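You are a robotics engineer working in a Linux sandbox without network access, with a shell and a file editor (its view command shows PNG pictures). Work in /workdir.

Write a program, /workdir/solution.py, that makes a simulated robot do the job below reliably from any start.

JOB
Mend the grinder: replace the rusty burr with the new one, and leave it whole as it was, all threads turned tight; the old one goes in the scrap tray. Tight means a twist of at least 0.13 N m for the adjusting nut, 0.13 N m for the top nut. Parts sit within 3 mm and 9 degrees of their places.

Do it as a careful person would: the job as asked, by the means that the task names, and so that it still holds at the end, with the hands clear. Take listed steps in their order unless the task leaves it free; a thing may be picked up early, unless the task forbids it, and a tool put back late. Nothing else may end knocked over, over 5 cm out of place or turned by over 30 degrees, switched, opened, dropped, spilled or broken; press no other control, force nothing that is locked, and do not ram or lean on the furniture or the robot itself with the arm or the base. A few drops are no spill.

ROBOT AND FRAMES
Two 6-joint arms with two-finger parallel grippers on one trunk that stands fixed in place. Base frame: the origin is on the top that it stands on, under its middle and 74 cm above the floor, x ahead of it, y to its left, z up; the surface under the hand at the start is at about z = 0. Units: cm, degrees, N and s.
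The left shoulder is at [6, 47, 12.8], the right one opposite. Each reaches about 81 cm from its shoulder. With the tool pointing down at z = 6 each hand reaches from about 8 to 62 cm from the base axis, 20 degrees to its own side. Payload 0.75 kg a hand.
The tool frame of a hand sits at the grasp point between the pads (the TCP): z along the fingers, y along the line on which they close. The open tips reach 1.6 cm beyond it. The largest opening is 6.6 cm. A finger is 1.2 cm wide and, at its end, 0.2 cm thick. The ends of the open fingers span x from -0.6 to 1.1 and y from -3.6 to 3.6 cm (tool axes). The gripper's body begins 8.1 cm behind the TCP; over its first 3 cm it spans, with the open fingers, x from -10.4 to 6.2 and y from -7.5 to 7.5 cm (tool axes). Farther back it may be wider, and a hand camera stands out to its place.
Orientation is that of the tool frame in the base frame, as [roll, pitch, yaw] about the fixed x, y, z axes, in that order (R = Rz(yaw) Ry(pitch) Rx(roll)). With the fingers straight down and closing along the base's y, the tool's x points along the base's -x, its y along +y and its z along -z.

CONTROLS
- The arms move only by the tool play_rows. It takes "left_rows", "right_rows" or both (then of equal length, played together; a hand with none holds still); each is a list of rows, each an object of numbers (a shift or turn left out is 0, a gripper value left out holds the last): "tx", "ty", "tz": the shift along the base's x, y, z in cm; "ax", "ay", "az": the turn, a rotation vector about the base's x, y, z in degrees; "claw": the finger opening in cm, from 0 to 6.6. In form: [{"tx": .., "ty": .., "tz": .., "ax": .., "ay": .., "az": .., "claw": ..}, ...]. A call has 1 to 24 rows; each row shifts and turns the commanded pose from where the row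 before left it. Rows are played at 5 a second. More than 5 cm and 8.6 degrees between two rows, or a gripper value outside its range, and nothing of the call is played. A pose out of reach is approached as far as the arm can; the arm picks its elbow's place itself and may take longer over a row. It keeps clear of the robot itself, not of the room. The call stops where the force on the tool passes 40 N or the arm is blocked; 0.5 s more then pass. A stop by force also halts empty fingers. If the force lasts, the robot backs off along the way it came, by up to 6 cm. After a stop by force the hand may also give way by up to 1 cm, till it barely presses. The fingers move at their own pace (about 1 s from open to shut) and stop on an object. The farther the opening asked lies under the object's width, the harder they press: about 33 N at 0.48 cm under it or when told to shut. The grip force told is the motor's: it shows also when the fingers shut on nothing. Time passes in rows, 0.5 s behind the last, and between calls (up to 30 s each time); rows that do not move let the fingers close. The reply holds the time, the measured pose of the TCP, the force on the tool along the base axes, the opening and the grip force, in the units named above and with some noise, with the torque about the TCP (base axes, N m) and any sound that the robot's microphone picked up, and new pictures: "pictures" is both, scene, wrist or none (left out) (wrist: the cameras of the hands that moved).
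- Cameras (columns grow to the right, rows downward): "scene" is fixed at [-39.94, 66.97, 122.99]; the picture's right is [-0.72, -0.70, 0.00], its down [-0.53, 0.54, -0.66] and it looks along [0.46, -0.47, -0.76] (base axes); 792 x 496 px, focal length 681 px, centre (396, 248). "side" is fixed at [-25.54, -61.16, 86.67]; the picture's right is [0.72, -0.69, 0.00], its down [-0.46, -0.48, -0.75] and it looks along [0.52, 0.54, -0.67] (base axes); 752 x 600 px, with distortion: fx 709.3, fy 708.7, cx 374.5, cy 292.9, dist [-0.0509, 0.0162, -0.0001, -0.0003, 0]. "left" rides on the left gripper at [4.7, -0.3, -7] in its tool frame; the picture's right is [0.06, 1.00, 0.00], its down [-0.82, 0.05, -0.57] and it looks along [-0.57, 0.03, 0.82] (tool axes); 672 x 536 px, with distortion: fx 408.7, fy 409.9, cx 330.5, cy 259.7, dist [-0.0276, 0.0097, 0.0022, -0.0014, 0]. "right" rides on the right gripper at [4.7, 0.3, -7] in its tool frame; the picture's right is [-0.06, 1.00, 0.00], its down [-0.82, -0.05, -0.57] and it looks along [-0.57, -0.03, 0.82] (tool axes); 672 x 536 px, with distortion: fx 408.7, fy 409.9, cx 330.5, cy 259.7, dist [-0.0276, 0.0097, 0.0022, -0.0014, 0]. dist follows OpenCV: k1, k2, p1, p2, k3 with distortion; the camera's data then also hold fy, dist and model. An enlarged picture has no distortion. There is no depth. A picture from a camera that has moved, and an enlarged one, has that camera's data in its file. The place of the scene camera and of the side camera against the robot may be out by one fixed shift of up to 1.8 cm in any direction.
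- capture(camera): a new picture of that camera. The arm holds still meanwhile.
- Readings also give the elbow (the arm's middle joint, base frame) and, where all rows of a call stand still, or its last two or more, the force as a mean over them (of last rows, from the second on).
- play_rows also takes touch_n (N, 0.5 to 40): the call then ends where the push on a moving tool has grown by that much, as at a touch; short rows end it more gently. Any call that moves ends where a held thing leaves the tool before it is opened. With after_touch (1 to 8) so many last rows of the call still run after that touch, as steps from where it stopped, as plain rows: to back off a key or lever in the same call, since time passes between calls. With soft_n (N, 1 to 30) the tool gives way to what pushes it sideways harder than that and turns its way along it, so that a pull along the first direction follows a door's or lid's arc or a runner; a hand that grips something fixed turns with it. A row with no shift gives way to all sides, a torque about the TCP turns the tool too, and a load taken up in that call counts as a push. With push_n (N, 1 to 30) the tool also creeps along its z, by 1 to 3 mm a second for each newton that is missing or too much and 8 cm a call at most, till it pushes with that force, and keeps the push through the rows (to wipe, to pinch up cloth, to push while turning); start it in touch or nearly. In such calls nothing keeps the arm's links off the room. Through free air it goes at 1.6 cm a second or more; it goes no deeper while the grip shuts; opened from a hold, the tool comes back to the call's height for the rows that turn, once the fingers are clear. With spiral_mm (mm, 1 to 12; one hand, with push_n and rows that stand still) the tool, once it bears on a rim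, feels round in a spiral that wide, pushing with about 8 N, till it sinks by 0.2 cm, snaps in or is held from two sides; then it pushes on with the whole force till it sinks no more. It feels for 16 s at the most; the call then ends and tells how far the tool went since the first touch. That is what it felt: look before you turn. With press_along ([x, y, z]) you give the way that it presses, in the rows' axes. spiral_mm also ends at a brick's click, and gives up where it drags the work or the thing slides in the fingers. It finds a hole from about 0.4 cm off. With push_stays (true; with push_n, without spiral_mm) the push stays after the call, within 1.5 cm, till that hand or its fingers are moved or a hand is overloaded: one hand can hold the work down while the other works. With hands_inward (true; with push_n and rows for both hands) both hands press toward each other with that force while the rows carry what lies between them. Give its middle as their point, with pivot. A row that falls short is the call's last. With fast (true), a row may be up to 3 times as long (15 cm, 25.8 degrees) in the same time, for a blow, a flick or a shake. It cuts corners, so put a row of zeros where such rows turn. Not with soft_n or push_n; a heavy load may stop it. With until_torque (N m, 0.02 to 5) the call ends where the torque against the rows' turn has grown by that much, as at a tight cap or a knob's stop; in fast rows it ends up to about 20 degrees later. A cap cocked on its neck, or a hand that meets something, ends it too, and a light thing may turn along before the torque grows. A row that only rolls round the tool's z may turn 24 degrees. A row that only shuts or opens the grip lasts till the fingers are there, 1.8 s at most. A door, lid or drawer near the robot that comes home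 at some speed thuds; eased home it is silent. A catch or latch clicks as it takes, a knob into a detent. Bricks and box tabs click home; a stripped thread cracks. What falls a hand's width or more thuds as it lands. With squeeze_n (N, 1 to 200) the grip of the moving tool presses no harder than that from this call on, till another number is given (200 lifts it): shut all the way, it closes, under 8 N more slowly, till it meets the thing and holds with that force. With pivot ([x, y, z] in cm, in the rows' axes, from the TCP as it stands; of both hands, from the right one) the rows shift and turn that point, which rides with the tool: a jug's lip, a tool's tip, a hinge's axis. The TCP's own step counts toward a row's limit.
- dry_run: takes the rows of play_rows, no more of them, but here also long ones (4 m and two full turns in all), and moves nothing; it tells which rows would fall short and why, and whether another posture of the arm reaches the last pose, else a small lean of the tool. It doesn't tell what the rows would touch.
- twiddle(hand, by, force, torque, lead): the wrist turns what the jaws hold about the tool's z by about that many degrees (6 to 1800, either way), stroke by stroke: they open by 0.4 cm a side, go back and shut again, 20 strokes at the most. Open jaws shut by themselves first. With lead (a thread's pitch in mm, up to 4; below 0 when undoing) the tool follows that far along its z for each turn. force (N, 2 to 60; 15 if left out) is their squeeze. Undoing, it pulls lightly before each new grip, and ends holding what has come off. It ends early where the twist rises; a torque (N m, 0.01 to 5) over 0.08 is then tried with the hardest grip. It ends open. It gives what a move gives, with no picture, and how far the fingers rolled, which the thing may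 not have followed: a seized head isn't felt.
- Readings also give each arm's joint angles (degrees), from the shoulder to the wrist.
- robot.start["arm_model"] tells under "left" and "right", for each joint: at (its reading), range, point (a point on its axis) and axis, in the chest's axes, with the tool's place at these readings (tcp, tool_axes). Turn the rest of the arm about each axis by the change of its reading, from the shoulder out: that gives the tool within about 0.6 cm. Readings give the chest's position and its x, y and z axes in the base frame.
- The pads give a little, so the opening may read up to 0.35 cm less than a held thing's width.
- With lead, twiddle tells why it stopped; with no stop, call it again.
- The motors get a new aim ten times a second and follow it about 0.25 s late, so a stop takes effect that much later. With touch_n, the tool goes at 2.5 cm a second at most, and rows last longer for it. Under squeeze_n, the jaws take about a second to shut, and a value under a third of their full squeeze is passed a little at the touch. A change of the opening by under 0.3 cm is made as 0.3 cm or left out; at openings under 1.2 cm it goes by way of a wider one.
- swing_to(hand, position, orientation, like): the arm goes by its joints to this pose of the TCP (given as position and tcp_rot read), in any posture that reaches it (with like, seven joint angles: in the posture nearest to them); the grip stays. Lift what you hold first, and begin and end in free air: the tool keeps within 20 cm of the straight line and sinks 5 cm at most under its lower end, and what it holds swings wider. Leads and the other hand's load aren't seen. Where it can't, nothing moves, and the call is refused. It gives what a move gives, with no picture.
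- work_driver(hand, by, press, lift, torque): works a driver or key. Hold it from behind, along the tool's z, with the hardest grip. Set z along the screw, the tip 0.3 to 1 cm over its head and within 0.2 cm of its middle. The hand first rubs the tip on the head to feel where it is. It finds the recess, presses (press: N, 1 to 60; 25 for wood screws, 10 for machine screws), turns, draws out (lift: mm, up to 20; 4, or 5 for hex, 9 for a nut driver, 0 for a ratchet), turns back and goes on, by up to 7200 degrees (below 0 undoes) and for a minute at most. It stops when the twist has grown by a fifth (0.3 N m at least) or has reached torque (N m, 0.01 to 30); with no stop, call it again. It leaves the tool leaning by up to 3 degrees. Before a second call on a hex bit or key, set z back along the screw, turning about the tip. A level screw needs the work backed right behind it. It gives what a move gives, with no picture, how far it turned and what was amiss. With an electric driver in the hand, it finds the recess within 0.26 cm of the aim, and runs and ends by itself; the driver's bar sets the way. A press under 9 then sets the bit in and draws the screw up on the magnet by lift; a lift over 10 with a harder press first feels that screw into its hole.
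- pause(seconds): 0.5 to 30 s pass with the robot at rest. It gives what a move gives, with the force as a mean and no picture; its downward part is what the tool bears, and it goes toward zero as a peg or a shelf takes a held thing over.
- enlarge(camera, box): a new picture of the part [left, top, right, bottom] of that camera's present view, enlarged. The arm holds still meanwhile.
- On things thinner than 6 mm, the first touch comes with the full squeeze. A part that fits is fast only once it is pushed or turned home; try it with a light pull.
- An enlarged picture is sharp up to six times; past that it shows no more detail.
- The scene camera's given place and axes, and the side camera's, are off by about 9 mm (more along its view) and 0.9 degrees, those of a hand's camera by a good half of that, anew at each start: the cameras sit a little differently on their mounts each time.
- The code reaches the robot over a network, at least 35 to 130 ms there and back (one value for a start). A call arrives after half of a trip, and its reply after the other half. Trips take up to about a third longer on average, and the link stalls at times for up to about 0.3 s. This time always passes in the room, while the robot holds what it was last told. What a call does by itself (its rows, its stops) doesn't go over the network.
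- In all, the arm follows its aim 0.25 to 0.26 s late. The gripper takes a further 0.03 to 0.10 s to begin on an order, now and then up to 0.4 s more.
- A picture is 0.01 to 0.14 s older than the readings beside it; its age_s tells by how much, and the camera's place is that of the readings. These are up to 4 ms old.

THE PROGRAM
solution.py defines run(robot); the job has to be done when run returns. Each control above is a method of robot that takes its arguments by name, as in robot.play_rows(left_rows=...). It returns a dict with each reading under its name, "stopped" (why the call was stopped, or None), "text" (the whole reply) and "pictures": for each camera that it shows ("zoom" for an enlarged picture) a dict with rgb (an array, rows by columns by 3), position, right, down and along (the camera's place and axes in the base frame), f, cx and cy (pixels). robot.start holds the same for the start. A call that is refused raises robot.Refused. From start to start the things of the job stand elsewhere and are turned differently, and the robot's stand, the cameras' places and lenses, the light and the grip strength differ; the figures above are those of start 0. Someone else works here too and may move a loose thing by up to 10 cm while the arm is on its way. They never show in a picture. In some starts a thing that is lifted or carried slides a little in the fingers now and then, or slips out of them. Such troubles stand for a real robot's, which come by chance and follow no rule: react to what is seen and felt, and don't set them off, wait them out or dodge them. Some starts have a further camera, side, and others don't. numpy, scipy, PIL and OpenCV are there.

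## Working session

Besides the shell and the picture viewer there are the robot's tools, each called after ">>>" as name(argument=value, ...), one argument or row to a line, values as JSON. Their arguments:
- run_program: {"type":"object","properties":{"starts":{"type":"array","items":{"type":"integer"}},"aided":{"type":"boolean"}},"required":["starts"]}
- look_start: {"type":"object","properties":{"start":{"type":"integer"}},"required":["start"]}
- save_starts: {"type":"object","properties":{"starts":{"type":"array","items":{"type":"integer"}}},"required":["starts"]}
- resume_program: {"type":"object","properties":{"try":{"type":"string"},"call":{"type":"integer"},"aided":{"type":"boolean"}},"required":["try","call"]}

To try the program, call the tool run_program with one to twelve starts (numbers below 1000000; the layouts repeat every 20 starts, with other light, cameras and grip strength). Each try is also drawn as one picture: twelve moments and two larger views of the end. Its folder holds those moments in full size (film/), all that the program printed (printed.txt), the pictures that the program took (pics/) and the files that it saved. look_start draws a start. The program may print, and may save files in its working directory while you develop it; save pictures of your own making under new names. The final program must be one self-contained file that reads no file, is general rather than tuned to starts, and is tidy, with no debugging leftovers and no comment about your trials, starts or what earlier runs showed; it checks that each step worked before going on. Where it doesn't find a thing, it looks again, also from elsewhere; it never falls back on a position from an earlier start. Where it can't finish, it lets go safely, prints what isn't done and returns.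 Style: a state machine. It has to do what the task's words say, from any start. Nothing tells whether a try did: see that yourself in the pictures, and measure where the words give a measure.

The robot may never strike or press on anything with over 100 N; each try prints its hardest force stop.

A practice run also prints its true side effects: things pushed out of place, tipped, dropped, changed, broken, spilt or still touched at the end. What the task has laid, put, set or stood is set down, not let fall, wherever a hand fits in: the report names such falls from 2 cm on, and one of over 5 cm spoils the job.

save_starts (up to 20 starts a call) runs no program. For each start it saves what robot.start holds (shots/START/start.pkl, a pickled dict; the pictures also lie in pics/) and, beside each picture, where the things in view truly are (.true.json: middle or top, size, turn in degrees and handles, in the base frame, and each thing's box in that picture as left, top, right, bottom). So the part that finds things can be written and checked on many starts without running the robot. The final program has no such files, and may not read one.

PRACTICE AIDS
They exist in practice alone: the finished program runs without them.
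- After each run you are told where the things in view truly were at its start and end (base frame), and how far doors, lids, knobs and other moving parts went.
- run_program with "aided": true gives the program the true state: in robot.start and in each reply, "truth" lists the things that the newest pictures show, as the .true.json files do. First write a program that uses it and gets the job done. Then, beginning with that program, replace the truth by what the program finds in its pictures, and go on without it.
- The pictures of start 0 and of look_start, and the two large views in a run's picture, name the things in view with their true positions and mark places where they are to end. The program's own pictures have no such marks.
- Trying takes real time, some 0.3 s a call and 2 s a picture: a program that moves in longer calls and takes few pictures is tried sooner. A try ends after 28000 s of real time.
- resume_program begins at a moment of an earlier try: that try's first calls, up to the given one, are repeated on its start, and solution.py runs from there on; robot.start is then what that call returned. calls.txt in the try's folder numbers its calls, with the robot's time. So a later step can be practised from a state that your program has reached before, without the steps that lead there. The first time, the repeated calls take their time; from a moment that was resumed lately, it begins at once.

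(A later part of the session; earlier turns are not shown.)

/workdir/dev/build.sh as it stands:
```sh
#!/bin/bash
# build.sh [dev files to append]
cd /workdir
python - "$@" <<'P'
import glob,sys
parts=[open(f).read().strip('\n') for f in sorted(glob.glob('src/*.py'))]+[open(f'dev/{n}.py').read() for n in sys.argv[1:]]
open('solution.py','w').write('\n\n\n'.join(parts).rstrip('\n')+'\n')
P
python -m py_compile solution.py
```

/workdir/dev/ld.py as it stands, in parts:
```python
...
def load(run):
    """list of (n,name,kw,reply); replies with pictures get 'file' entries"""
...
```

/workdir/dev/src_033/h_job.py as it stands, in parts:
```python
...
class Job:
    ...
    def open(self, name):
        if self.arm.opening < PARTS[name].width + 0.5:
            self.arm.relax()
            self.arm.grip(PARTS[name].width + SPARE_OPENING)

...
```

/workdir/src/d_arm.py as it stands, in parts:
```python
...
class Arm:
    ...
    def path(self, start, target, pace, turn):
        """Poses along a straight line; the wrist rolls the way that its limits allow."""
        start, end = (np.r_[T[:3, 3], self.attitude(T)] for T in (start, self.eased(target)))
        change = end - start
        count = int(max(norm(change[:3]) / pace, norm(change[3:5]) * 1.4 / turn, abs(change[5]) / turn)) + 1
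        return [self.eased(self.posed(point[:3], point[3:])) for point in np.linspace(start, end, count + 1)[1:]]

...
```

>>> run_program(
  starts=[818,802,803,811,816],
  aided=true,
)

```text
start 818: the program ran to its end; ended at 1505 s after 670 calls; force stops 0; side effects: none; picture: runs/036_start818/film.png
truly, at the start (base frame, cm): grinder middle [30.6, 5.4, 9.3], turned -104.0 degrees; burr middle [9.9, -9.3, 1.8], turned 111.0 degrees; hopper cover middle [30.8, 5.3, 12.2], turned -104.0 degrees; locking collar middle [30.8, 5.3, 15.5], turned -104.0 degrees; grinder crank middle [29.8, 1.2, 17.9], turned -104.0 degrees; adjusting nut middle [30.8, 5.3, 14.6], turned -104.0 degrees; top nut middle [30.8, 5.3, 18.4], turned -104.0 degrees; boxmill scrap top [23.6, -13.8, 0.4], turned -1.0 degrees; scrap tray middle [23.6, -13.8, 1.1], turned -1.0 degrees; leaflet middle [54.9, 37.3, 13.3], turned -93.0 degrees
truly, at the end (base frame, cm): grinder middle [30.6, 5.4, 9.3], turned -104.0 degrees; burr middle [9.9, -9.3, 1.8], turned 111.0 degrees; hopper cover middle [30.9, 5.3, 12.2], turned -104.0 degrees; locking collar middle [30.9, 5.4, 15.6], turned -104.0 degrees; grinder crank middle [9.6, 4.9, 0.9], turned -180.0 degrees; adjusting nut middle [30.9, 5.3, 14.6], turned -104.0 degrees; top nut middle [17.8, 15.5, 1.0], turned -135.0 degrees; boxmill scrap top [23.6, -13.8, 0.4], turned -1.0 degrees; scrap tray middle [23.6, -13.8, 1.1], turned -1.0 degrees; leaflet middle [54.9, 37.3, 13.3], turned -93.0 degrees
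Trouble: the fingers do not get round the crank.
Trouble: the crank is not where it was.
Trouble: no hand can get at the crank.
Trouble: no hand can get at the crank.
Trouble: no hand can get at the crank.
Trouble: no hand can get at the crank.
Trouble: no hand can get at the crank.
Trouble: no hand can get at the crank.
Trouble: no hand can get at the crank.
[('crank', 'OK'), ('crank', 'FAILED')]

start 802: the program ran to its end; ended at 1759 s after 721 calls; force stops 0; side effects: none; picture: runs/036_start802/film.png
truly, at the start (base frame, cm): grinder middle [30.6, 10.3, 9.3], turned -103.0 degrees; burr middle [20.3, -1.6, 1.8], turned -170.0 degrees; hopper cover middle [30.9, 10.2, 12.2], turned -103.0 degrees; locking collar middle [30.9, 10.2, 15.5], turned -103.0 degrees; grinder crank middle [30.0, 6.1, 17.9], turned -103.0 degrees; adjusting nut middle [30.9, 10.2, 14.6], turned -103.0 degrees; top nut middle [30.9, 10.2, 18.4], turned -103.0 degrees; boxmill scrap top [33.5, -12.2, 0.4], turned -135.0 degrees; scrap tray middle [33.5, -12.2, 1.1], turned -135.0 degrees; leaflet middle [58.4, 19.9, 13.3], turned -96.0 degrees
truly, at the end (base frame, cm): grinder middle [30.6, 10.3, 9.3], turned -103.0 degrees; burr middle [20.3, -1.6, 1.8], turned -170.0 degrees; hopper cover middle [30.9, 10.2, 12.2], turned -103.0 degrees; locking collar middle [30.9, 10.3, 15.6], turned -103.0 degrees; grinder crank middle [21.1, 15.7, 2.9], turned 127.0 degrees; adjusting nut middle [30.9, 10.2, 14.6], turned -103.0 degrees; top nut middle [32.3, 25.8, 1.0], turned -57.0 degrees; boxmill scrap top [33.5, -12.2, 0.4], turned -135.0 degrees; leaflet middle [58.4, 19.9, 13.3], turned -96.0 degrees; scrap tray middle [33.5, -12.2, 1.1], turned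 -135.0 degrees
Trouble: the crank is not where it was.
Trouble: no hand can get at the crank.
Trouble: the crank is not where it was.
Trouble: the crank is not where it was.
Trouble: the crank is not where it was.
Trouble: the crank is not where it was.
Trouble: the crank is not where it was.
Trouble: the crank is not where it was.
Trouble: the crank is not where it was.
Trouble: the crank is nowhere to be seen.
[('crank', 'FAILED')]

start 803: the program ran to its end; ended at 762 s after 535 calls; force stops 0; side effects: none; picture: runs/036_start803/film.png
truly, at the start (base frame, cm): grinder middle [27.2, 11.2, 9.3], turned -105.0 degrees; burr middle [12.9, -10.0, 1.8], turned -121.0 degrees; hopper cover middle [27.5, 11.1, 12.2], turned -105.0 degrees; locking collar middle [27.5, 11.1, 15.5], turned -105.0 degrees; grinder crank middle [26.4, 7.0, 17.9], turned -105.0 degrees; adjusting nut middle [27.5, 11.1, 14.6], turned -105.0 degrees; top nut middle [27.5, 11.1, 18.4], turned -105.0 degrees; boxmill scrap top [30.6, -9.0, 0.4], turned -120.0 degrees; leaflet middle [53.7, 23.5, 13.3], turned -108.0 degrees; scrap tray middle [30.6, -9.0, 1.1], turned -120.0 degrees
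truly, at the end (base frame, cm): grinder middle [27.2, 11.2, 9.3], turned -104.0 degrees; burr middle [12.9, -10.0, 1.8], turned -121.0 degrees; hopper cover middle [27.5, 11.2, 12.2], turned -104.0 degrees; locking collar middle [27.5, 11.2, 15.6], turned -104.0 degrees; grinder crank middle [1.3, 17.1, 2.0], turned -136.0 degrees; adjusting nut middle [27.5, 11.2, 14.6], turned -104.0 degrees; top nut middle [12.2, 14.1, 1.0], turned -99.0 degrees; boxmill scrap top [30.6, -9.0, 0.4], turned -120.0 degrees; scrap tray middle [30.6, -9.0, 1.1], turned -120.0 degrees
Trouble: the crank is not where it was.
[('crank', 'OK'), ('crank', 'OK')]

start 811: the program ran to its end; ended at 750 s after 502 calls; force stops 0; side effects: none; picture: runs/036_start811/film.png
truly, at the start (base frame, cm): grinder middle [24.7, 8.1, 9.3], turned -119.0 degrees; burr middle [9.6, -7.2, 1.8], turned 134.0 degrees; hopper cover middle [24.9, 8.0, 12.2], turned -119.0 degrees; locking collar middle [24.9, 8.0, 15.5], turned -119.0 degrees; grinder crank middle [22.9, 4.3, 17.9], turned -119.0 degrees; adjusting nut middle [24.9, 8.0, 14.6], turned -119.0 degrees; top nut middle [24.9, 8.0, 18.4], turned -119.0 degrees; boxmill scrap top [30.0, -20.0, 0.4], turned -90.0 degrees; scrap tray middle [30.0, -20.0, 1.1], turned -90.0 degrees
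truly, at the end (base frame, cm): grinder middle [24.7, 8.1, 9.3], turned -119.0 degrees; burr middle [9.6, -7.2, 1.8], turned 134.0 degrees; hopper cover middle [24.9, 8.0, 12.2], turned -119.0 degrees; locking collar middle [24.9, 8.0, 15.6], turned -119.0 degrees; grinder crank middle [42.4, 19.2, 1.3], turned 46.0 degrees; adjusting nut middle [24.9, 8.0, 14.6], turned -119.0 degrees; top nut middle [10.1, 13.7, 1.0], turned -98.0 degrees; boxmill scrap top [30.0, -20.0, 0.4], turned -90.0 degrees; scrap tray middle [30.0, -20.0, 1.1], turned -90.0 degrees
Trouble: the crank is not where it was.
Trouble: the crank is not where it was.
Trouble: the crank is not where it was.
Trouble: the crank is not where it was.
Trouble: the crank is not where it was.
Trouble: the crank is not where it was.
Trouble: the crank is not where it was.
Trouble: the crank is not where it was.
Trouble: the crank is not where it was.
[('crank', 'FAILED')]

start 816: the program ran to its end; ended at 623 s after 441 calls; force stops 0; side effects: none; picture: runs/036_start816/film.png
truly, at the start (base frame, cm): grinder middle [17.4, 5.0, 9.3], turned -145.0 degrees; burr middle [14.6, -17.8, 1.8], turned 127.0 degrees; hopper cover middle [17.6, 4.7, 12.2], turned -145.0 degrees; locking collar middle [17.6, 4.7, 15.5], turned -145.0 degrees; grinder crank middle [14.1, 2.3, 17.9], turned -145.0 degrees; adjusting nut middle [17.6, 4.7, 14.6], turned -145.0 degrees; top nut middle [17.6, 4.7, 18.4], turned -145.0 degrees; boxmill scrap top [30.0, -20.0, 0.4], turned -90.0 degrees; scrap tray middle [30.0, -20.0, 1.1], turned -90.0 degrees; leaflet middle [59.3, 26.5, 13.3], turned -89.0 degrees
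truly, at the end (base frame, cm): grinder middle [17.4, 5.0, 9.3], turned -145.0 degrees; burr middle [14.6, -17.8, 1.8], turned 127.0 degrees; hopper cover middle [17.6, 4.7, 12.2], turned -145.0 degrees; locking collar middle [17.6, 4.7, 15.6], turned -145.0 degrees; grinder crank middle [39.5, 18.1, 1.3], turned 71.0 degrees; adjusting nut middle [17.6, 4.7, 14.6], turned -145.0 degrees; top nut middle [5.9, 15.7, 1.0], turned -150.0 degrees; boxmill scrap top [30.0, -20.0, 0.4], turned -90.0 degrees; scrap tray middle [30.0, -20.0, 1.1], turned -90.0 degrees
Trouble: the left arm did not get through (out of reach).
Trouble: the left arm did not get through (out of reach).
Trouble: the left arm did not get through (out of reach).
Trouble: the crank is not where it was.
Trouble: the crank is not where it was.
Trouble: the crank is not where it was.
Trouble: the crank is not where it was.
Trouble: the crank is not where it was.
Trouble: the crank is not where it was.
[('crank', 'FAILED')]
```

```bash
cd /workdir; for s in 818 802 803 811 816; do echo "== $s"; grep -E "spot crank r11|## |Trouble" runs/036_start$s/log.txt | sed -E 's/^ *([0-9]+) .*r11 0 roll.* t([0-9]+)\].*/\1 none:\2;/; s/^ *([0-9]+) .*roll ([-0-9]+) .* t([0-9]+)\].*/\1 \2:\3;/; s/^ *([0-9]+) .*## (laid) crank (.*)/\1 LAID \3;/; s/^ *([0-9]+) .*## (\w+).*/\1 \2;/; s/^ *([0-9]+) .*Trouble.*/\1 T;/' | tr '\n' ' '; echo; done; python - <<'E'
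import sys; sys.path.insert(0,'dev')
from ld import *
import re
for s in (818,802,803,811,816):
    L=load(f'/workdir/runs/036_start{s}')
    for line in open(f'/workdir/runs/036_start{s}/log.txt'):
        if 'spot crank r2 0 roll' in line:
            n=int(line.split()[0]); side=L[n][2]['camera']; r=L[n-1][3]; print(s,n,side,r[side+'_position'],r[side+'_tcp_rot'],line.split('T[')[1].strip())
E
```

```text
== 818
219 LAID [12.  8.] tilt 69; 226 86:88; 250 LAID [ 42. -22.] tilt 136; 257 86:88; 300 0:0; 338 OK; 359 LAID [12.  4.] tilt 69; 366 -147:145; 378 T; 409 T; 438 none:165; 439 none:165; 444 none:165; 445 none:165; 446 none:165; 451 none:165; 452 none:165; 456 none:165; 457 none:165; 462 -86:165; 462 T; 476 none:165; 477 86:165; 477 T; 492 none:165; 493 none:165; 497 none:165; 498 none:165; 503 none:165; 504 none:165; 505 none:165; 510 none:165; 511 none:165; 512 none:165; 516 none:165; 517 -147:165; 517 T; 529 none:165; 534 none:165; 535 none:165; 541 none:165; 546 none:165; 547 none:165; 552 none:165; 553 none:165; 554 none:165; 558 none:165; 563 none:165; 568 none:165; 569 none:165; 570 none:165; 574 none:165; 575 none:165; 580 -147:165; 580 T; 594 none:165; 595 none:165; 596 86:165; 596 T; 611 none:165; 612 none:165; 616 none:165; 617 none:165; 622 none:165; 623 none:165; 628 none:165; 629 none:165; 633 none:165; 634 none:165; 639 -147:165; 639 T; 654 none:165; 655 none:165; 660 none:165; 661 147:165; 661 T; 670 FAILED; 
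== 802
185 LAID [10.  8.] tilt 70; 192 -86:86; 199 T; 230 none:86; 231 none:86; 235 -86:86; 235 T; 247 none:86; 248 none:86; 253 -86:86; 276 LAID [18. 18.] tilt 147; 283 none:138; 284 none:138; 285 none:138; 290 -147:138; 295 T; 324 -147:138; 331 T; 363 none:138; 364 none:138; 369 none:138; 370 none:138; 371 none:138; 376 -147:138; 381 T; 410 none:138; 411 none:138; 412 none:138; 417 -147:138; 424 T; 456 -147:138; 461 T; 490 none:138; 491 none:138; 496 none:138; 497 none:138; 498 none:138; 503 -147:138; 509 T; 538 none:138; 539 none:138; 540 none:138; 545 none:138; 546 none:138; 547 none:138; 548 none:138; 552 none:138; 553 none:138; 558 none:138; 563 none:138; 571 none:138; 572 none:138; 573 none:138; 578 none:138; 579 none:138; 580 none:138; 581 none:138; 585 none:138; 586 -147:138; 592 T; 621 none:138; 622 none:138; 623 none:138; 631 none:138; 632 none:138; 637 none:138; 638 none:138; 642 none:138; 647 none:138; 648 none:138; 653 none:138; 661 none:138; 666 none:138; 667 none:138; 668 none:138; 669 none:138; 670 none:138; 671 none:138; 675 none:138; 676 none:138; 681 none:138; 682 none:138; 683 none:138; 693 none:138; 705 none:138; 706 none:138; 711 none:138; 712 none:138; 712 T; 721 FAILED; 
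== 803
196 LAID [38. 40.] tilt 70; 203 none:86; 204 none:86; 209 -86:86; 235 LAID [36. 36.] tilt 146; 242 -86:86; 280 0:0; 315 OK; 341 LAID [38. 32.] tilt 68; 348 86:88; 353 T; 383 86:88; 407 LAID [36. 32.] tilt 143; 414 147:145; 455 86:88; 498 0:0; 535 OK; 
== 811
194 LAID [44. 16.] tilt 70; 201 86:88; 206 T; 235 86:88; 240 T; 269 86:88; 274 T; 303 86:88; 308 T; 337 86:88; 342 T; 371 86:88; 376 T; 405 86:88; 410 T; 439 86:88; 444 T; 473 86:88; 478 T; 502 FAILED; 
== 816
184 LAID [42. 16.] tilt 68; 199 T; 218 T; 221 T; 236 86:88; 241 T; 271 86:88; 276 T; 305 86:88; 310 T; 339 86:88; 344 T; 378 86:88; 383 T; 412 86:88; 417 T; 441 FAILED; 
818 409 left [7.21, 6.74, 7.7] [-160.8, 38.9, 97.5] [9.6, 4.9] z-2.4 y-180.0 t165] 0.36/76
802 199 right [13.73, 8.07, 7.67] [-178.8, 39.8, -74.0] [9.6, 6.9] z-0.2 y15.0 t86] 0.06/129
802 295 left [17.51, 19.14, 7.39] [-165.3, -29.4, 21.5] [21.1, 15.7] z-0.7 y127.0 t138] 0.27/157
802 331 right [17.85, 19.06, 7.29] [165.9, 40.9, -158.7] [21.1, 15.7] z-0.7 y127.0 t138] 0.16/152
802 381 left [17.62, 19.02, 7.53] [-165.1, -29.6, 21.6] [21.1, 15.7] z-0.7 y127.0 t138] 0.30/158
802 424 right [17.95, 18.97, 7.29] [165.1, 40.9, -159.5] [21.1, 15.7] z-0.7 y127.0 t138] 0.27/142
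802 461 left [17.79, 19.51, 7.79] [-168.2, 0.2, 28.8] [21.1, 15.7] z-0.7 y127.0 t138] 0.37/185
802 509 left [18.13, 19.57, 7.83] [167.6, 14.2, -154.8] [21.1, 15.7] z-0.7 y127.0 t138] 0.07/171
802 592 left [44.21, 32.95, 7.51] [-165.7, -29.2, 0.0] [21.1, 15.7] z-0.7 y127.0 t138] 0.10/145
803 353 left [32.89, 28.43, 7.6] [-179.8, 28.1, -61.9] [37.1, 30.2] z-0.1 y-147.0 t88] 0.02/61
811 206 left [45.07, 21.9, 7.63] [178.0, 39.4, 132.5] [42.4, 19.2] z-0.1 y46.0 t88] 0.01/138
811 240 left [46.21, 22.51, 7.66] [179.4, 39.8, 134.0] [42.4, 19.2] z-0.1 y46.0 t88] -
811 274 left [45.55, 21.91, 7.44] [179.3, 39.6, 134.6] [42.4, 19.2] z-0.1 y46.0 t88] -
811 308 left [45.46, 22.05, 7.4] [179.0, 39.4, 134.6] [42.4, 19.2] z-0.1 y46.0 t88] -
811 342 left [46.04, 22.5, 7.55] [178.9, 39.6, 134.5] [42.4, 19.2] z-0.1 y46.0 t88] -
811 376 left [45.51, 21.91, 7.49] [178.8, 39.5, 133.6] [42.4, 19.2] z-0.1 y46.0 t88] -
811 410 left [45.4, 21.76, 7.32] [179.2, 39.3, 134.7] [42.4, 19.2] z-0.1 y46.0 t88] -
811 444 left [46.24, 22.6, 7.66] [179.1, 39.6, 134.7] [42.4, 19.2] z-0.1 y46.0 t88] -
811 478 left [45.51, 22.01, 7.49] [178.6, 39.6, 133.5] [42.4, 19.2] z-0.1 y46.0 t88] -
816 241 left [40.93, 21.84, 7.72] [178.7, 40.2, 158.9] [39.5, 18.1] z-0.1 y71.0 t88] -
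816 276 left [40.96, 21.76, 7.74] [178.6, 40.2, 158.9] [39.5, 18.1] z-0.1 y71.0 t88] -
816 310 left [41.1, 21.91, 7.74] [178.9, 40.3, 159.5] [39.5, 18.1] z-0.1 y71.0 t88] -
816 344 left [40.85, 21.74, 7.68] [179.1, 40.2, 159.0] [39.5, 18.1] z-0.1 y71.0 t88] -0.03/100
816 383 left [41.17, 22.02, 7.83] [178.4, 40.5, 159.2] [39.5, 18.1] z-0.1 y71.0 t88] -
816 417 left [40.8, 21.64, 7.66] [179.1, 40.1, 158.6] [39.5, 18.1] z-0.1 y71.0 t88] 0.01/65
```

```bash
cd /workdir; bash dev/build.sh; cp -r src dev/src_037; wc solution.py; awk 'length>120{print FILENAME": "FNR": "length}' solution.py; grep -n -i -E "truth|open\(|pickle|debug|todo|start [0-9]|run [0-9]|trial" solution.py | grep -v "self.open\|def open"; python - <<'E'
import ast,re,collections
s=open('/workdir/solution.py').read(); t=ast.parse(s)
words=collections.Counter(re.findall(r'[A-Za-z_]\w*',s)); names=set()
for n in ast.walk(t):
    if isinstance(n,(ast.FunctionDef,ast.ClassDef)): names.add(n.name)
    elif isinstance(n,ast.Name) and isinstance(n.ctx,ast.Store): names.add(n.id)
    elif isinstance(n,ast.Attribute) and isinstance(n.ctx,ast.Store): names.add(n.attr)
    elif isinstance(n,ast.alias): names.add(n.asname or n.name)
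    elif isinstance(n,ast.arg): names.add(n.arg)
print('used once:',[n for n in names if words[n]<2])
E
sed -n 1,30p solution.py; cd dev; timeout 400 python t48.py 0 1 0 7 8 14 2>&1 | tail -8 | cut -c1-200
```

```text
 1960 11531 96210 solution.py
used once: []
"""Mends a hand grinder: swaps its rusty burr for the new one and builds it up again, with both nuts tight.

Things are found by fitting their outlines in the pictures of the hands' cameras. The grinder also serves as the
target from which the errors of the arms' readings are learnt. Job, at the end of the file, is the state machine:

    survey -> choose -> unscrew, lift_off, park                 till the rusty burr is out
                     -> scrap                                   the rusty burr
                     -> pick_up, fit_on, screw_on               till the grinder is whole
                     -> check_crank, slacken, straighten        till the crank stands as it did
                     -> inspect -> finish
    any trouble -> recover -> take_stock -> choose -> search    and give_up after too many
"""
from collections import namedtuple
from contextlib import suppress
from copy import copy
from typing import NamedTuple

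import cv2
import numpy as np
from scipy import ndimage
from scipy.spatial import cKDTree
from scipy.spatial.transform import Rotation

# ---------------------------------------------------------------- geometry (cm, degrees)

inv = np.linalg.inv
norm = np.linalg.norm


def frame(at=(0, 0, 0), turn=(0, 0, 0)):
0 0 top(20,22 g6.6 s0.6 1s) cra(12,22 g3.7 s0.6 1s) col(28,-4 g5.4 s0.0 2s) adj(6,26 g3.6 s0.8 2s) cov(2,14 g3.5 s0.2 0s) rus(22,-4 g3.0 s0.2 2s)
7 0 top(8,14 g7.6 s0.1 1s) cra(2,20 g6.4 s0.1 1s) col(12,20 g4.6 s0.0 1s) adj(28,12 g6.0 s0.3 2s) cov(26,26 g7.0 s0.0 1s) rus(34,-2 g6.8 s0.2 2s)
8 0 top(40,-34 g7.3 s0.1 2s) cra(48,-20 g6.9 s0.0 1s) col(20,-24 g6.0 s0.0 2s) adj(34,-30 g3.1 s0.5 2s) cov(10,-14 g7.3 s0.7 1s)
14 0 top(6,14 g6.5 s0.3 1s) cra(8,22 g5.1 s0.8 1s) col(34,22 g5.3 s0.9 1s) adj(12,6 g4.9 s0.3 2s) cov(32,32 g4.8 s0.0 0s)
```

>>> run_program(
  starts=[900,901,903,904,907,908,910,912,913,914,917,919],
  aided=false,
)

```text
start 900: the program ran to its end; ended at 1417 s after 1395 calls; force stops 0; side effects: none; picture: runs/037_start900/film.png
truly, at the start (base frame, cm): grinder middle [15.9, 7.7, 9.3], turned -92.0 degrees; burr middle [11.8, -3.3, 1.8], turned 29.0 degrees; hopper cover middle [16.2, 7.6, 12.2], turned -92.0 degrees; locking collar middle [16.2, 7.6, 15.5], turned -92.0 degrees; grinder crank middle [16.0, 3.4, 17.9], turned -92.0 degrees; adjusting nut middle [16.2, 7.6, 14.6], turned -92.0 degrees; top nut middle [16.2, 7.6, 18.4], turned -92.0 degrees; boxmill scrap top [14.9, -13.3, 0.4], turned -94.0 degrees; leaflet middle [35.8, 32.9, 13.3], turned -87.0 degrees
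truly, at the end (base frame, cm): grinder middle [16.0, 7.5, 9.3], turned -92.0 degrees; burr middle [16.3, 7.6, 10.0], turned 89.0 degrees; hopper cover middle [16.3, 7.5, 12.2], turned -93.0 degrees; locking collar middle [16.3, 7.5, 15.5], turned -92.0 degrees; grinder crank middle [16.2, 3.3, 17.9], turned -91.0 degrees; adjusting nut middle [16.3, 7.5, 14.6], turned -128.0 degrees; top nut middle [16.3, 7.5, 18.4], turned -73.0 degrees; rusty burr middle [14.8, -12.8, 2.2], turned 0.0 degrees; boxmill scrap top [14.9, -13.3, 0.4], turned -93.0 degrees; leaflet middle [35.8, 32.9, 13.3], turned -87.0 degrees; scrap tray middle [14.9, -13.3, 1.1], turned -93.0 degrees
The adjusting nut is done up with 0.34 N m.
Trouble: the left arm did not get through (stopped in row 7 (left hand): the held thing left the tool; the commanded pose is now the measured one).
The top nut is done up with 0.21 N m.
The top nut is done up with 0.20 N m.
The grinder is whole with its new burr, both nuts are tight, and the rusty burr is in the tray.

start 901: the program ran to its end; ended at 1382 s after 1435 calls; force stops 0; side effects: none; picture: runs/037_start901/film.png
truly, at the start (base frame, cm): grinder middle [29.5, 10.5, 9.3], turned -43.0 degrees; burr middle [33.4, -6.4, 1.8], turned -171.0 degrees; hopper cover middle [29.7, 10.7, 12.2], turned -43.0 degrees; locking collar middle [29.7, 10.7, 15.5], turned -43.0 degrees; grinder crank middle [32.8, 7.8, 17.9], turned -43.0 degrees; adjusting nut middle [29.7, 10.7, 14.6], turned -43.0 degrees; top nut middle [29.7, 10.7, 18.4], turned -43.0 degrees; boxmill scrap top [35.0, -20.0, 0.4], turned -90.0 degrees; scrap tray middle [35.0, -20.0, 1.1], turned -90.0 degrees; leaflet middle [55.3, 27.4, 13.3],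 turned -100.0 degrees
truly, at the end (base frame, cm): grinder middle [29.5, 10.6, 9.3], turned -42.0 degrees; burr middle [29.7, 10.8, 10.0], turned -132.0 degrees; hopper cover middle [29.8, 10.8, 12.2], turned -42.0 degrees; locking collar middle [29.7, 10.8, 15.5], turned -40.0 degrees; grinder crank middle [32.9, 8.0, 17.9], turned -42.0 degrees; adjusting nut middle [29.7, 10.8, 14.5], turned -31.0 degrees; top nut middle [29.7, 10.8, 18.4], turned 9.0 degrees; rusty burr middle [35.2, -20.0, 2.2], turned -90.0 degrees; boxmill scrap top [35.0, -20.0, 0.4], turned -90.0 degrees; scrap tray middle [35.0, -20.0, 1.1], turned -90.0 degrees; leaflet middle [55.3, 27.4, 13.3], turned -100.0 degrees
The adjusting nut is done up with 0.43 N m.
The top nut is done up with 0.20 N m.
The top nut is done up with 0.21 N m.
The grinder is whole with its new burr, both nuts are tight, and the rusty burr is in the tray.

start 903: the program ran to its end; ended at 1460 s after 1384 calls; force stops 0; side effects: none; picture: runs/037_start903/film.png
truly, at the start (base frame, cm): grinder middle [27.2, 11.2, 9.3], turned -105.0 degrees; burr middle [12.9, -10.0, 1.8], turned -121.0 degrees; hopper cover middle [27.5, 11.1, 12.2], turned -105.0 degrees; locking collar middle [27.5, 11.1, 15.5], turned -105.0 degrees; grinder crank middle [26.4, 7.0, 17.9], turned -105.0 degrees; adjusting nut middle [27.5, 11.1, 14.6], turned -105.0 degrees; top nut middle [27.5, 11.1, 18.4], turned -105.0 degrees; boxmill scrap top [30.6, -9.0, 0.4], turned -120.0 degrees; leaflet middle [53.7, 23.5, 13.3], turned -108.0 degrees
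truly, at the end (base frame, cm): grinder middle [27.6, 11.4, 9.3], turned -106.0 degrees; burr middle [27.8, 11.3, 10.0], turned -106.0 degrees; hopper cover middle [27.9, 11.3, 12.2], turned -105.0 degrees; locking collar middle [27.8, 11.3, 15.5], turned -106.0 degrees; grinder crank middle [26.8, 7.2, 17.9], turned -105.0 degrees; adjusting nut middle [27.8, 11.3, 14.6], turned -122.0 degrees; top nut middle [27.8, 11.3, 18.4], turned -81.0 degrees; rusty burr middle [30.8, -8.8, 2.2], turned -152.0 degrees; boxmill scrap top [30.6, -9.0, 0.4], turned -120.0 degrees; leaflet middle [53.7, 23.5, 13.3], turned -108.0 degrees
The adjusting nut is done up with 0.28 N m.
The top nut is done up with 0.23 N m.
The top nut is done up with 0.20 N m.
The grinder is whole with its new burr, both nuts are tight, and the rusty burr is in the tray.

start 904: the program ran to its end; ended at 1399 s after 1340 calls; force stops 0; side effects: none; picture: runs/037_start904/film.png
truly, at the start (base frame, cm): grinder middle [21.2, 11.1, 9.3], turned -152.0 degrees; burr middle [9.1, -4.2, 1.8], turned -40.0 degrees; hopper cover middle [21.3, 10.9, 12.2], turned -152.0 degrees; locking collar middle [21.3, 10.9, 15.5], turned -152.0 degrees; grinder crank middle [17.5, 8.9, 17.9], turned -152.0 degrees; adjusting nut middle [21.3, 10.9, 14.6], turned -152.0 degrees; top nut middle [21.3, 10.9, 18.4], turned -152.0 degrees; boxmill scrap top [16.9, -16.1, 0.4], turned -171.0 degrees; leaflet middle [47.9, 35.2, 13.3], turned -97.0 degrees
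truly, at the end (base frame, cm): grinder middle [20.9, 11.3, 9.3], turned -154.0 degrees; burr middle [21.0, 11.1, 10.0], turned -64.0 degrees; hopper cover middle [21.1, 11.1, 12.2], turned -154.0 degrees; locking collar middle [21.0, 11.1, 15.5], turned -153.0 degrees; grinder crank middle [17.2, 9.2, 17.9], turned -154.0 degrees; adjusting nut middle [21.0, 11.1, 14.6], turned 159.0 degrees; top nut middle [21.0, 11.1, 18.4], turned -162.0 degrees; rusty burr middle [17.0, -15.9, 2.2], turned -119.0 degrees; boxmill scrap top [16.9, -16.1, 0.4], turned -171.0 degrees; leaflet middle [47.9, 35.2, 13.3], turned -97.0 degrees; scrap tray middle [16.9, -16.1, 1.1], turned -171.0 degrees
The adjusting nut is done up with 0.33 N m.
The top nut is done up with 0.21 N m.
The top nut is done up with 0.25 N m.
The grinder is whole with its new burr, both nuts are tight, and the rusty burr is in the tray.

start 907: the program ran to its end; ended at 1441 s after 1428 calls; force stops 0; side effects: none; picture: runs/037_start907/film.png
truly, at the start (base frame, cm): grinder middle [16.4, 1.1, 9.3], turned -131.0 degrees; burr middle [17.0, -19.6, 1.8], turned 140.0 degrees; hopper cover middle [16.7, 0.9, 12.2], turned -131.0 degrees; locking collar middle [16.7, 0.9, 15.5], turned -131.0 degrees; grinder crank middle [13.9, -2.3, 17.9], turned -131.0 degrees; adjusting nut middle [16.7, 0.9, 14.6], turned -131.0 degrees; top nut middle [16.7, 0.9, 18.4], turned -131.0 degrees; boxmill scrap top [30.0, -20.0, 0.4], turned -90.0 degrees; scrap tray middle [30.0, -20.0, 1.1], turned -90.0 degrees; leaflet middle [47.4, 27.9, 13.3], turned -97.0 degrees
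truly, at the end (base frame, cm): grinder middle [16.4, 1.1, 9.3], turned -135.0 degrees; burr middle [16.6, 0.9, 10.0], turned 135.0 degrees; hopper cover middle [16.6, 0.9, 12.2], turned -134.0 degrees; locking collar middle [16.6, 0.9, 15.5], turned -135.0 degrees; grinder crank middle [13.6, -2.1, 17.9], turned -135.0 degrees; adjusting nut middle [16.6, 0.9, 14.5], turned -158.0 degrees; top nut middle [16.6, 0.9, 18.4], turned -107.0 degrees; rusty burr middle [30.3, -19.6, 2.2], turned -89.0 degrees; boxmill scrap top [30.0, -20.0, 0.4], turned -90.0 degrees; leaflet middle [47.4, 27.9, 13.3], turned -97.0 degrees; scrap tray middle [30.0, -20.0, 1.1], turned -90.0 degrees
The adjusting nut is done up with 0.36 N m.
The top nut is done up with 0.22 N m.
The top nut is done up with 0.22 N m.
The grinder is whole with its new burr, both nuts are tight, and the rusty burr is in the tray.

start 908: the program ran to its end; ended at 1454 s after 1423 calls; force stops 0; side effects: none; picture: runs/037_start908/film.png
truly, at the start (base frame, cm): grinder middle [34.2, -3.6, 9.3], turned -94.0 degrees; burr middle [24.2, -15.9, 1.8], turned 143.0 degrees; hopper cover middle [34.5, -3.6, 12.2], turned -94.0 degrees; locking collar middle [34.5, -3.6, 15.5], turned -94.0 degrees; grinder crank middle [34.2, -7.8, 17.9], turned -94.0 degrees; adjusting nut middle [34.5, -3.6, 14.6], turned -94.0 degrees; top nut middle [34.5, -3.6, 18.4], turned -94.0 degrees; boxmill scrap top [35.0, -20.0, 0.4], turned -90.0 degrees; scrap tray middle [35.0, -20.0, 1.1], turned -90.0 degrees; leaflet middle [56.6, 40.6, 13.3], turned -81.0 degrees
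truly, at the end (base frame, cm): grinder middle [33.4, -4.1, 9.3], turned -92.0 degrees; burr middle [33.7, -4.1, 10.0], turned 88.0 degrees; hopper cover middle [33.7, -4.1, 12.2], turned -102.0 degrees; locking collar middle [33.7, -4.1, 15.5], turned -93.0 degrees; grinder crank middle [33.6, -8.3, 17.9], turned -90.0 degrees; adjusting nut middle [33.6, -4.1, 14.6], turned 154.0 degrees; top nut middle [33.6, -4.1, 18.4], turned -73.0 degrees; rusty burr middle [35.2, -20.1, 2.2], turned -90.0 degrees; boxmill scrap top [35.0, -20.0, 0.4], turned -90.0 degrees; leaflet middle [56.6, 40.6, 13.3], turned -81.0 degrees; scrap tray middle [35.0, -20.0, 1.1], turned -90.0 degrees
Trouble: the right arm did not get through (stopped in row 15 (right hand): the held thing left the tool; the commanded pose is now the measured one).
The adjusting nut is done up with 0.34 N m.
The top nut is done up with 0.23 N m.
The top nut is done up with 0.20 N m.
The grinder is whole with its new burr, both nuts are tight, and the rusty burr is in the tray.

start 910: the program ran to its end; ended at 1511 s after 1427 calls; force stops 0; side effects: none; picture: runs/037_start910/film.png
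truly, at the start (base frame, cm): grinder middle [30.7, 4.9, 9.3], turned -107.0 degrees; burr middle [21.2, -11.2, 1.8], turned 105.0 degrees; hopper cover middle [31.0, 4.9, 12.2], turned -107.0 degrees; locking collar middle [31.0, 4.9, 15.5], turned -107.0 degrees; grinder crank middle [29.8, 0.8, 17.9], turned -107.0 degrees; adjusting nut middle [31.0, 4.9, 14.6], turned -107.0 degrees; top nut middle [31.0, 4.9, 18.4], turned -107.0 degrees; boxmill scrap top [22.3, -23.0, 0.4], turned 65.0 degrees; scrap tray middle [22.3, -23.0, 1.1], turned 65.0 degrees; leaflet middle [56.5, 29.7, 13.3], turned -85.0 degrees
truly, at the end (base frame, cm): grinder middle [29.4, 4.9, 9.3], turned -116.0 degrees; burr middle [29.7, 4.8, 10.0], turned 155.0 degrees; hopper cover middle [29.6, 4.8, 12.2], turned -120.0 degrees; locking collar middle [29.7, 4.8, 15.5], turned -117.0 degrees; grinder crank middle [27.8, 1.0, 17.9], turned -117.0 degrees; adjusting nut middle [29.7, 4.8, 14.6], turned -139.0 degrees; top nut middle [29.7, 4.8, 18.4], turned -96.0 degrees; rusty burr middle [22.3, -22.8, 2.2], turned -150.0 degrees; boxmill scrap top [22.3, -23.0, 0.4], turned 65.0 degrees; scrap tray middle [22.3, -23.0, 1.1], turned 65.0 degrees; leaflet middle [56.5, 29.7, 13.3], turned -85.0 degrees
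The adjusting nut is done up with 0.35 N m.
The top nut is done up with 0.21 N m.
The top nut is done up with 0.20 N m.
The grinder is whole with its new burr, both nuts are tight, and the rusty burr is in the tray.

start 912: the program ran to its end; ended at 1411 s after 1352 calls; force stops 0; side effects: none; picture: runs/037_start912/film.png
truly, at the start (base frame, cm): grinder middle [16.8, 12.5, 9.3], turned -73.0 degrees; burr middle [15.3, -5.7, 1.8], turned 127.0 degrees; hopper cover middle [17.1, 12.6, 12.2], turned -73.0 degrees; locking collar middle [17.1, 12.6, 15.5], turned -73.0 degrees; grinder crank middle [18.3, 8.5, 17.9], turned -73.0 degrees; adjusting nut middle [17.1, 12.6, 14.6], turned -73.0 degrees; top nut middle [17.1, 12.6, 18.4], turned -73.0 degrees; boxmill scrap top [28.0, -11.8, 0.4], turned 70.0 degrees; leaflet middle [50.2, 23.9, 13.3], turned -99.0 degrees
truly, at the end (base frame, cm): grinder middle [17.2, 12.2, 9.3], turned -75.0 degrees; burr middle [17.5, 12.2, 10.0], turned 105.0 degrees; hopper cover middle [17.6, 12.2, 12.2], turned -77.0 degrees; locking collar middle [17.5, 12.3, 15.5], turned -75.0 degrees; grinder crank middle [18.5, 8.2, 17.9], turned -75.0 degrees; adjusting nut middle [17.5, 12.3, 14.6], turned -46.0 degrees; top nut middle [17.5, 12.3, 18.4], turned -80.0 degrees; rusty burr middle [28.4, -12.0, 2.2], turned -59.0 degrees; boxmill scrap top [28.0, -11.8, 0.4], turned 70.0 degrees; leaflet middle [50.2, 23.9, 13.3], turned -99.0 degrees; scrap tray middle [28.0, -11.8, 1.1], turned 70.0 degrees
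The adjusting nut is done up with 0.32 N m.
The top nut is done up with 0.24 N m.
The top nut is done up with 0.21 N m.
The grinder is whole with its new burr, both nuts are tight, and the rusty burr is in the tray.

start 913: the program ran to its end; ended at 1388 s after 1343 calls; force stops 0; side effects: none; picture: runs/037_start913/film.png
truly, at the start (base frame, cm): grinder middle [13.7, -11.7, 9.3], turned -82.0 degrees; burr middle [39.1, -13.9, 1.8], turned 168.0 degrees; hopper cover middle [14.0, -11.7, 12.2], turned -82.0 degrees; locking collar middle [14.0, -11.7, 15.5], turned -82.0 degrees; grinder crank middle [14.6, -15.9, 17.9], turned -82.0 degrees; adjusting nut middle [14.0, -11.7, 14.6], turned -82.0 degrees; top nut middle [14.0, -11.7, 18.4], turned -82.0 degrees; boxmill scrap top [29.1, -27.0, 0.4], turned -88.0 degrees; scrap tray middle [29.1, -27.0, 1.1], turned -88.0 degrees; leaflet middle [51.7, 21.3, 13.3], turned -78.0 degrees
truly, at the end (base frame, cm): grinder middle [13.6, -12.6, 9.3], turned -81.0 degrees; burr middle [13.9, -12.5, 10.0], turned -172.0 degrees; hopper cover middle [13.9, -12.5, 12.2], turned -80.0 degrees; locking collar middle [13.9, -12.5, 15.5], turned -84.0 degrees; grinder crank middle [14.4, -16.7, 17.9], turned -83.0 degrees; adjusting nut middle [13.9, -12.5, 14.5], turned -137.0 degrees; top nut middle [13.9, -12.5, 18.4], turned 5.0 degrees; rusty burr middle [29.3, -27.0, 2.2], turned -121.0 degrees; boxmill scrap top [29.1, -27.0, 0.4], turned -88.0 degrees; scrap tray middle [29.1, -27.0, 1.1], turned -88.0 degrees; leaflet middle [51.7, 21.3, 13.3], turned -78.0 degrees
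Trouble: the grinder is not where it was.
The adjusting nut is done up with 0.38 N m.
Trouble: the right arm did not get through (stopped in row 7 (right hand): the held thing left the tool; the commanded pose is now the measured one).
The top nut is done up with 0.20 N m.
The top nut is done up with 0.19 N m.
The grinder is whole with its new burr, both nuts are tight, and the rusty burr is in the tray.

start 914: the program ran to its end; ended at 1435 s after 1354 calls; force stops 0; side effects: none; picture: runs/037_start914/film.png
truly, at the start (base frame, cm): grinder middle [21.7, 15.0, 9.3], turned -53.0 degrees; burr middle [8.3, -1.8, 1.8], turned 14.0 degrees; hopper cover middle [21.9, 15.2, 12.2], turned -53.0 degrees; locking collar middle [21.9, 15.2, 15.5], turned -53.0 degrees; grinder crank middle [24.5, 11.8, 17.9], turned -53.0 degrees; adjusting nut middle [21.9, 15.2, 14.6], turned -53.0 degrees; top nut middle [21.9, 15.2, 18.4], turned -53.0 degrees; boxmill scrap top [22.4, -4.9, 0.4], turned 117.0 degrees; leaflet middle [52.2, 25.6, 13.3], turned -100.0 degrees
truly, at the end (base frame, cm): grinder middle [22.0, 14.9, 9.3], turned -55.0 degrees; burr middle [22.3, 15.1, 10.0], turned -55.0 degrees; hopper cover middle [22.3, 15.1, 12.2], turned -55.0 degrees; locking collar middle [22.3, 15.0, 15.5], turned -57.0 degrees; grinder crank middle [24.6, 11.6, 17.9], turned -56.0 degrees; adjusting nut middle [22.3, 15.0, 14.6], turned -59.0 degrees; top nut middle [22.3, 15.0, 18.4], turned -46.0 degrees; rusty burr middle [23.1, -5.1, 2.2], turned -59.0 degrees; boxmill scrap top [22.4, -4.9, 0.4], turned 117.0 degrees; leaflet middle [52.2, 25.6, 13.3], turned -100.0 degrees
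The adjusting nut is done up with 0.32 N m.
The top nut is done up with 0.22 N m.
The top nut is done up with 0.22 N m.
The grinder is whole with its new burr, both nuts are tight, and the rusty burr is in the tray.

start 917: the program ran to its end; ended at 1424 s after 1336 calls; force stops 0; side effects: none; picture: runs/037_start917/film.png
truly, at the start (base frame, cm): grinder middle [19.8, 13.0, 9.3], turned -50.0 degrees; burr middle [10.5, -11.7, 1.8], turned 16.0 degrees; hopper cover middle [20.0, 13.2, 12.2], turned -50.0 degrees; locking collar middle [20.0, 13.2, 15.5], turned -50.0 degrees; grinder crank middle [22.7, 9.9, 17.9], turned -50.0 degrees; adjusting nut middle [20.0, 13.2, 14.6], turned -50.0 degrees; top nut middle [20.0, 13.2, 18.4], turned -50.0 degrees; boxmill scrap top [30.0, -20.0, 0.4], turned -90.0 degrees; leaflet middle [57.4, 22.3, 13.3], turned -86.0 degrees; scrap tray middle [30.0, -20.0, 1.1], turned -90.0 degrees
truly, at the end (base frame, cm): grinder middle [20.3, 12.9, 9.3], turned -54.0 degrees; burr middle [20.5, 13.0, 10.0], turned 36.0 degrees; hopper cover middle [20.6, 13.0, 12.2], turned -53.0 degrees; locking collar middle [20.5, 13.1, 15.5], turned -56.0 degrees; grinder crank middle [23.0, 9.7, 17.9], turned -53.0 degrees; adjusting nut middle [20.5, 13.1, 14.6], turned -85.0 degrees; top nut middle [20.5, 13.1, 18.4], turned -33.0 degrees; rusty burr middle [30.0, -19.6, 2.2], turned -58.0 degrees; boxmill scrap top [30.0, -20.0, 0.4], turned -90.0 degrees; scrap tray middle [30.0, -20.0, 1.1], turned -90.0 degrees; leaflet middle [57.4, 22.3, 13.3], turned -86.0 degrees
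The adjusting nut is done up with 0.33 N m.
The top nut is done up with 0.22 N m.
The top nut is done up with 0.21 N m.
The grinder is whole with its new burr, both nuts are tight, and the rusty burr is in the tray.

start 919: the program ran to its end; ended at 1484 s after 1443 calls; force stops 0; side effects: none; picture: runs/037_start919/film.png
truly, at the start (base frame, cm): grinder middle [17.1, 4.7, 9.3], turned -104.0 degrees; burr middle [25.6, -10.4, 1.8], turned 23.0 degrees; hopper cover middle [17.3, 4.6, 12.2], turned -104.0 degrees; locking collar middle [17.3, 4.6, 15.5], turned -104.0 degrees; grinder crank middle [16.3, 0.5, 17.9], turned -104.0 degrees; adjusting nut middle [17.3, 4.6, 14.6], turned -104.0 degrees; top nut middle [17.3, 4.6, 18.4], turned -104.0 degrees; boxmill scrap top [30.0, -20.0, 0.4], turned -90.0 degrees; scrap tray middle [30.0, -20.0, 1.1], turned -90.0 degrees; leaflet middle [52.3, 36.2, 13.3], turned -94.0 degrees
truly, at the end (base frame, cm): grinder middle [17.1, 4.7, 9.3], turned -103.0 degrees; burr middle [17.4, 4.7, 10.0], turned -12.0 degrees; hopper cover middle [17.4, 4.6, 12.2], turned -103.0 degrees; locking collar middle [17.4, 4.7, 15.5], turned -103.0 degrees; grinder crank middle [16.5, 0.6, 17.9], turned -102.0 degrees; adjusting nut middle [17.4, 4.7, 14.6], turned -109.0 degrees; top nut middle [17.4, 4.7, 18.4], turned -67.0 degrees; rusty burr middle [30.2, -19.7, 2.2], turned -90.0 degrees; boxmill scrap top [30.0, -20.0, 0.4], turned -90.0 degrees; leaflet middle [52.3, 36.2, 13.3], turned -94.0 degrees; scrap tray middle [30.0, -20.0, 1.1], turned -90.0 degrees
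The adjusting nut is done up with 0.29 N m.
The top nut is done up with 0.21 N m.
The top nut is done up with 0.20 N m.
The grinder is whole with its new burr, both nuts are tight, and the rusty burr is in the tray.
```

```bash
cd /workdir; cp solution.py dev/sol_037.py; cmp solution.py runs/037_start900/solution.py && echo same; ls runs/037_start908 runs/037_start908/film; cat dev/pp.py; for s in 900 908 913; do grep -n -i "left the tool" runs/037_start$s/calls.txt | cut -c1-200; done; head -3 runs/037_start908/calls.txt | cut -c1-200
```

```text
same
runs/037_start908:
calls.txt
film
film.png
pics
printed.txt
solution.py

runs/037_start908/film:
00_0s.png
01_50s.png
02_89s.png
03_149s.png
04_234s.png
05_366s.png
06_509s.png
07_697s.png
08_858s.png
09_1059s.png
10_1239s.png
11_1454s.png
# python dev/pp.py RUN from count : sheet of a run's own pictures
import sys,glob,os
import cv2,numpy as np
fs=sorted((int(os.path.basename(f).split('_')[0]),f) for f in glob.glob('/workdir/runs/%s/pics/*.png'%sys.argv[1]))
fs=[(n,f) for n,f in fs if n>=int(sys.argv[2])][:int(sys.argv[3])]
o=[]
for n,f in fs:
    im=cv2.resize(cv2.imread(f),(380,303)); cv2.putText(im,str(n),(5,25),0,0.8,(0,0,255),2); o.append(im)
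while len(o)%4: o.append(o[0]*0)
cv2.imwrite('/workdir/v/a.jpg',np.vstack([np.hstack(o[k:k+4]) for k in range(0,len(o),4)]))
1 4.8 s play_rows
2 5.6 s play_rows
3 5.7 s capture
```

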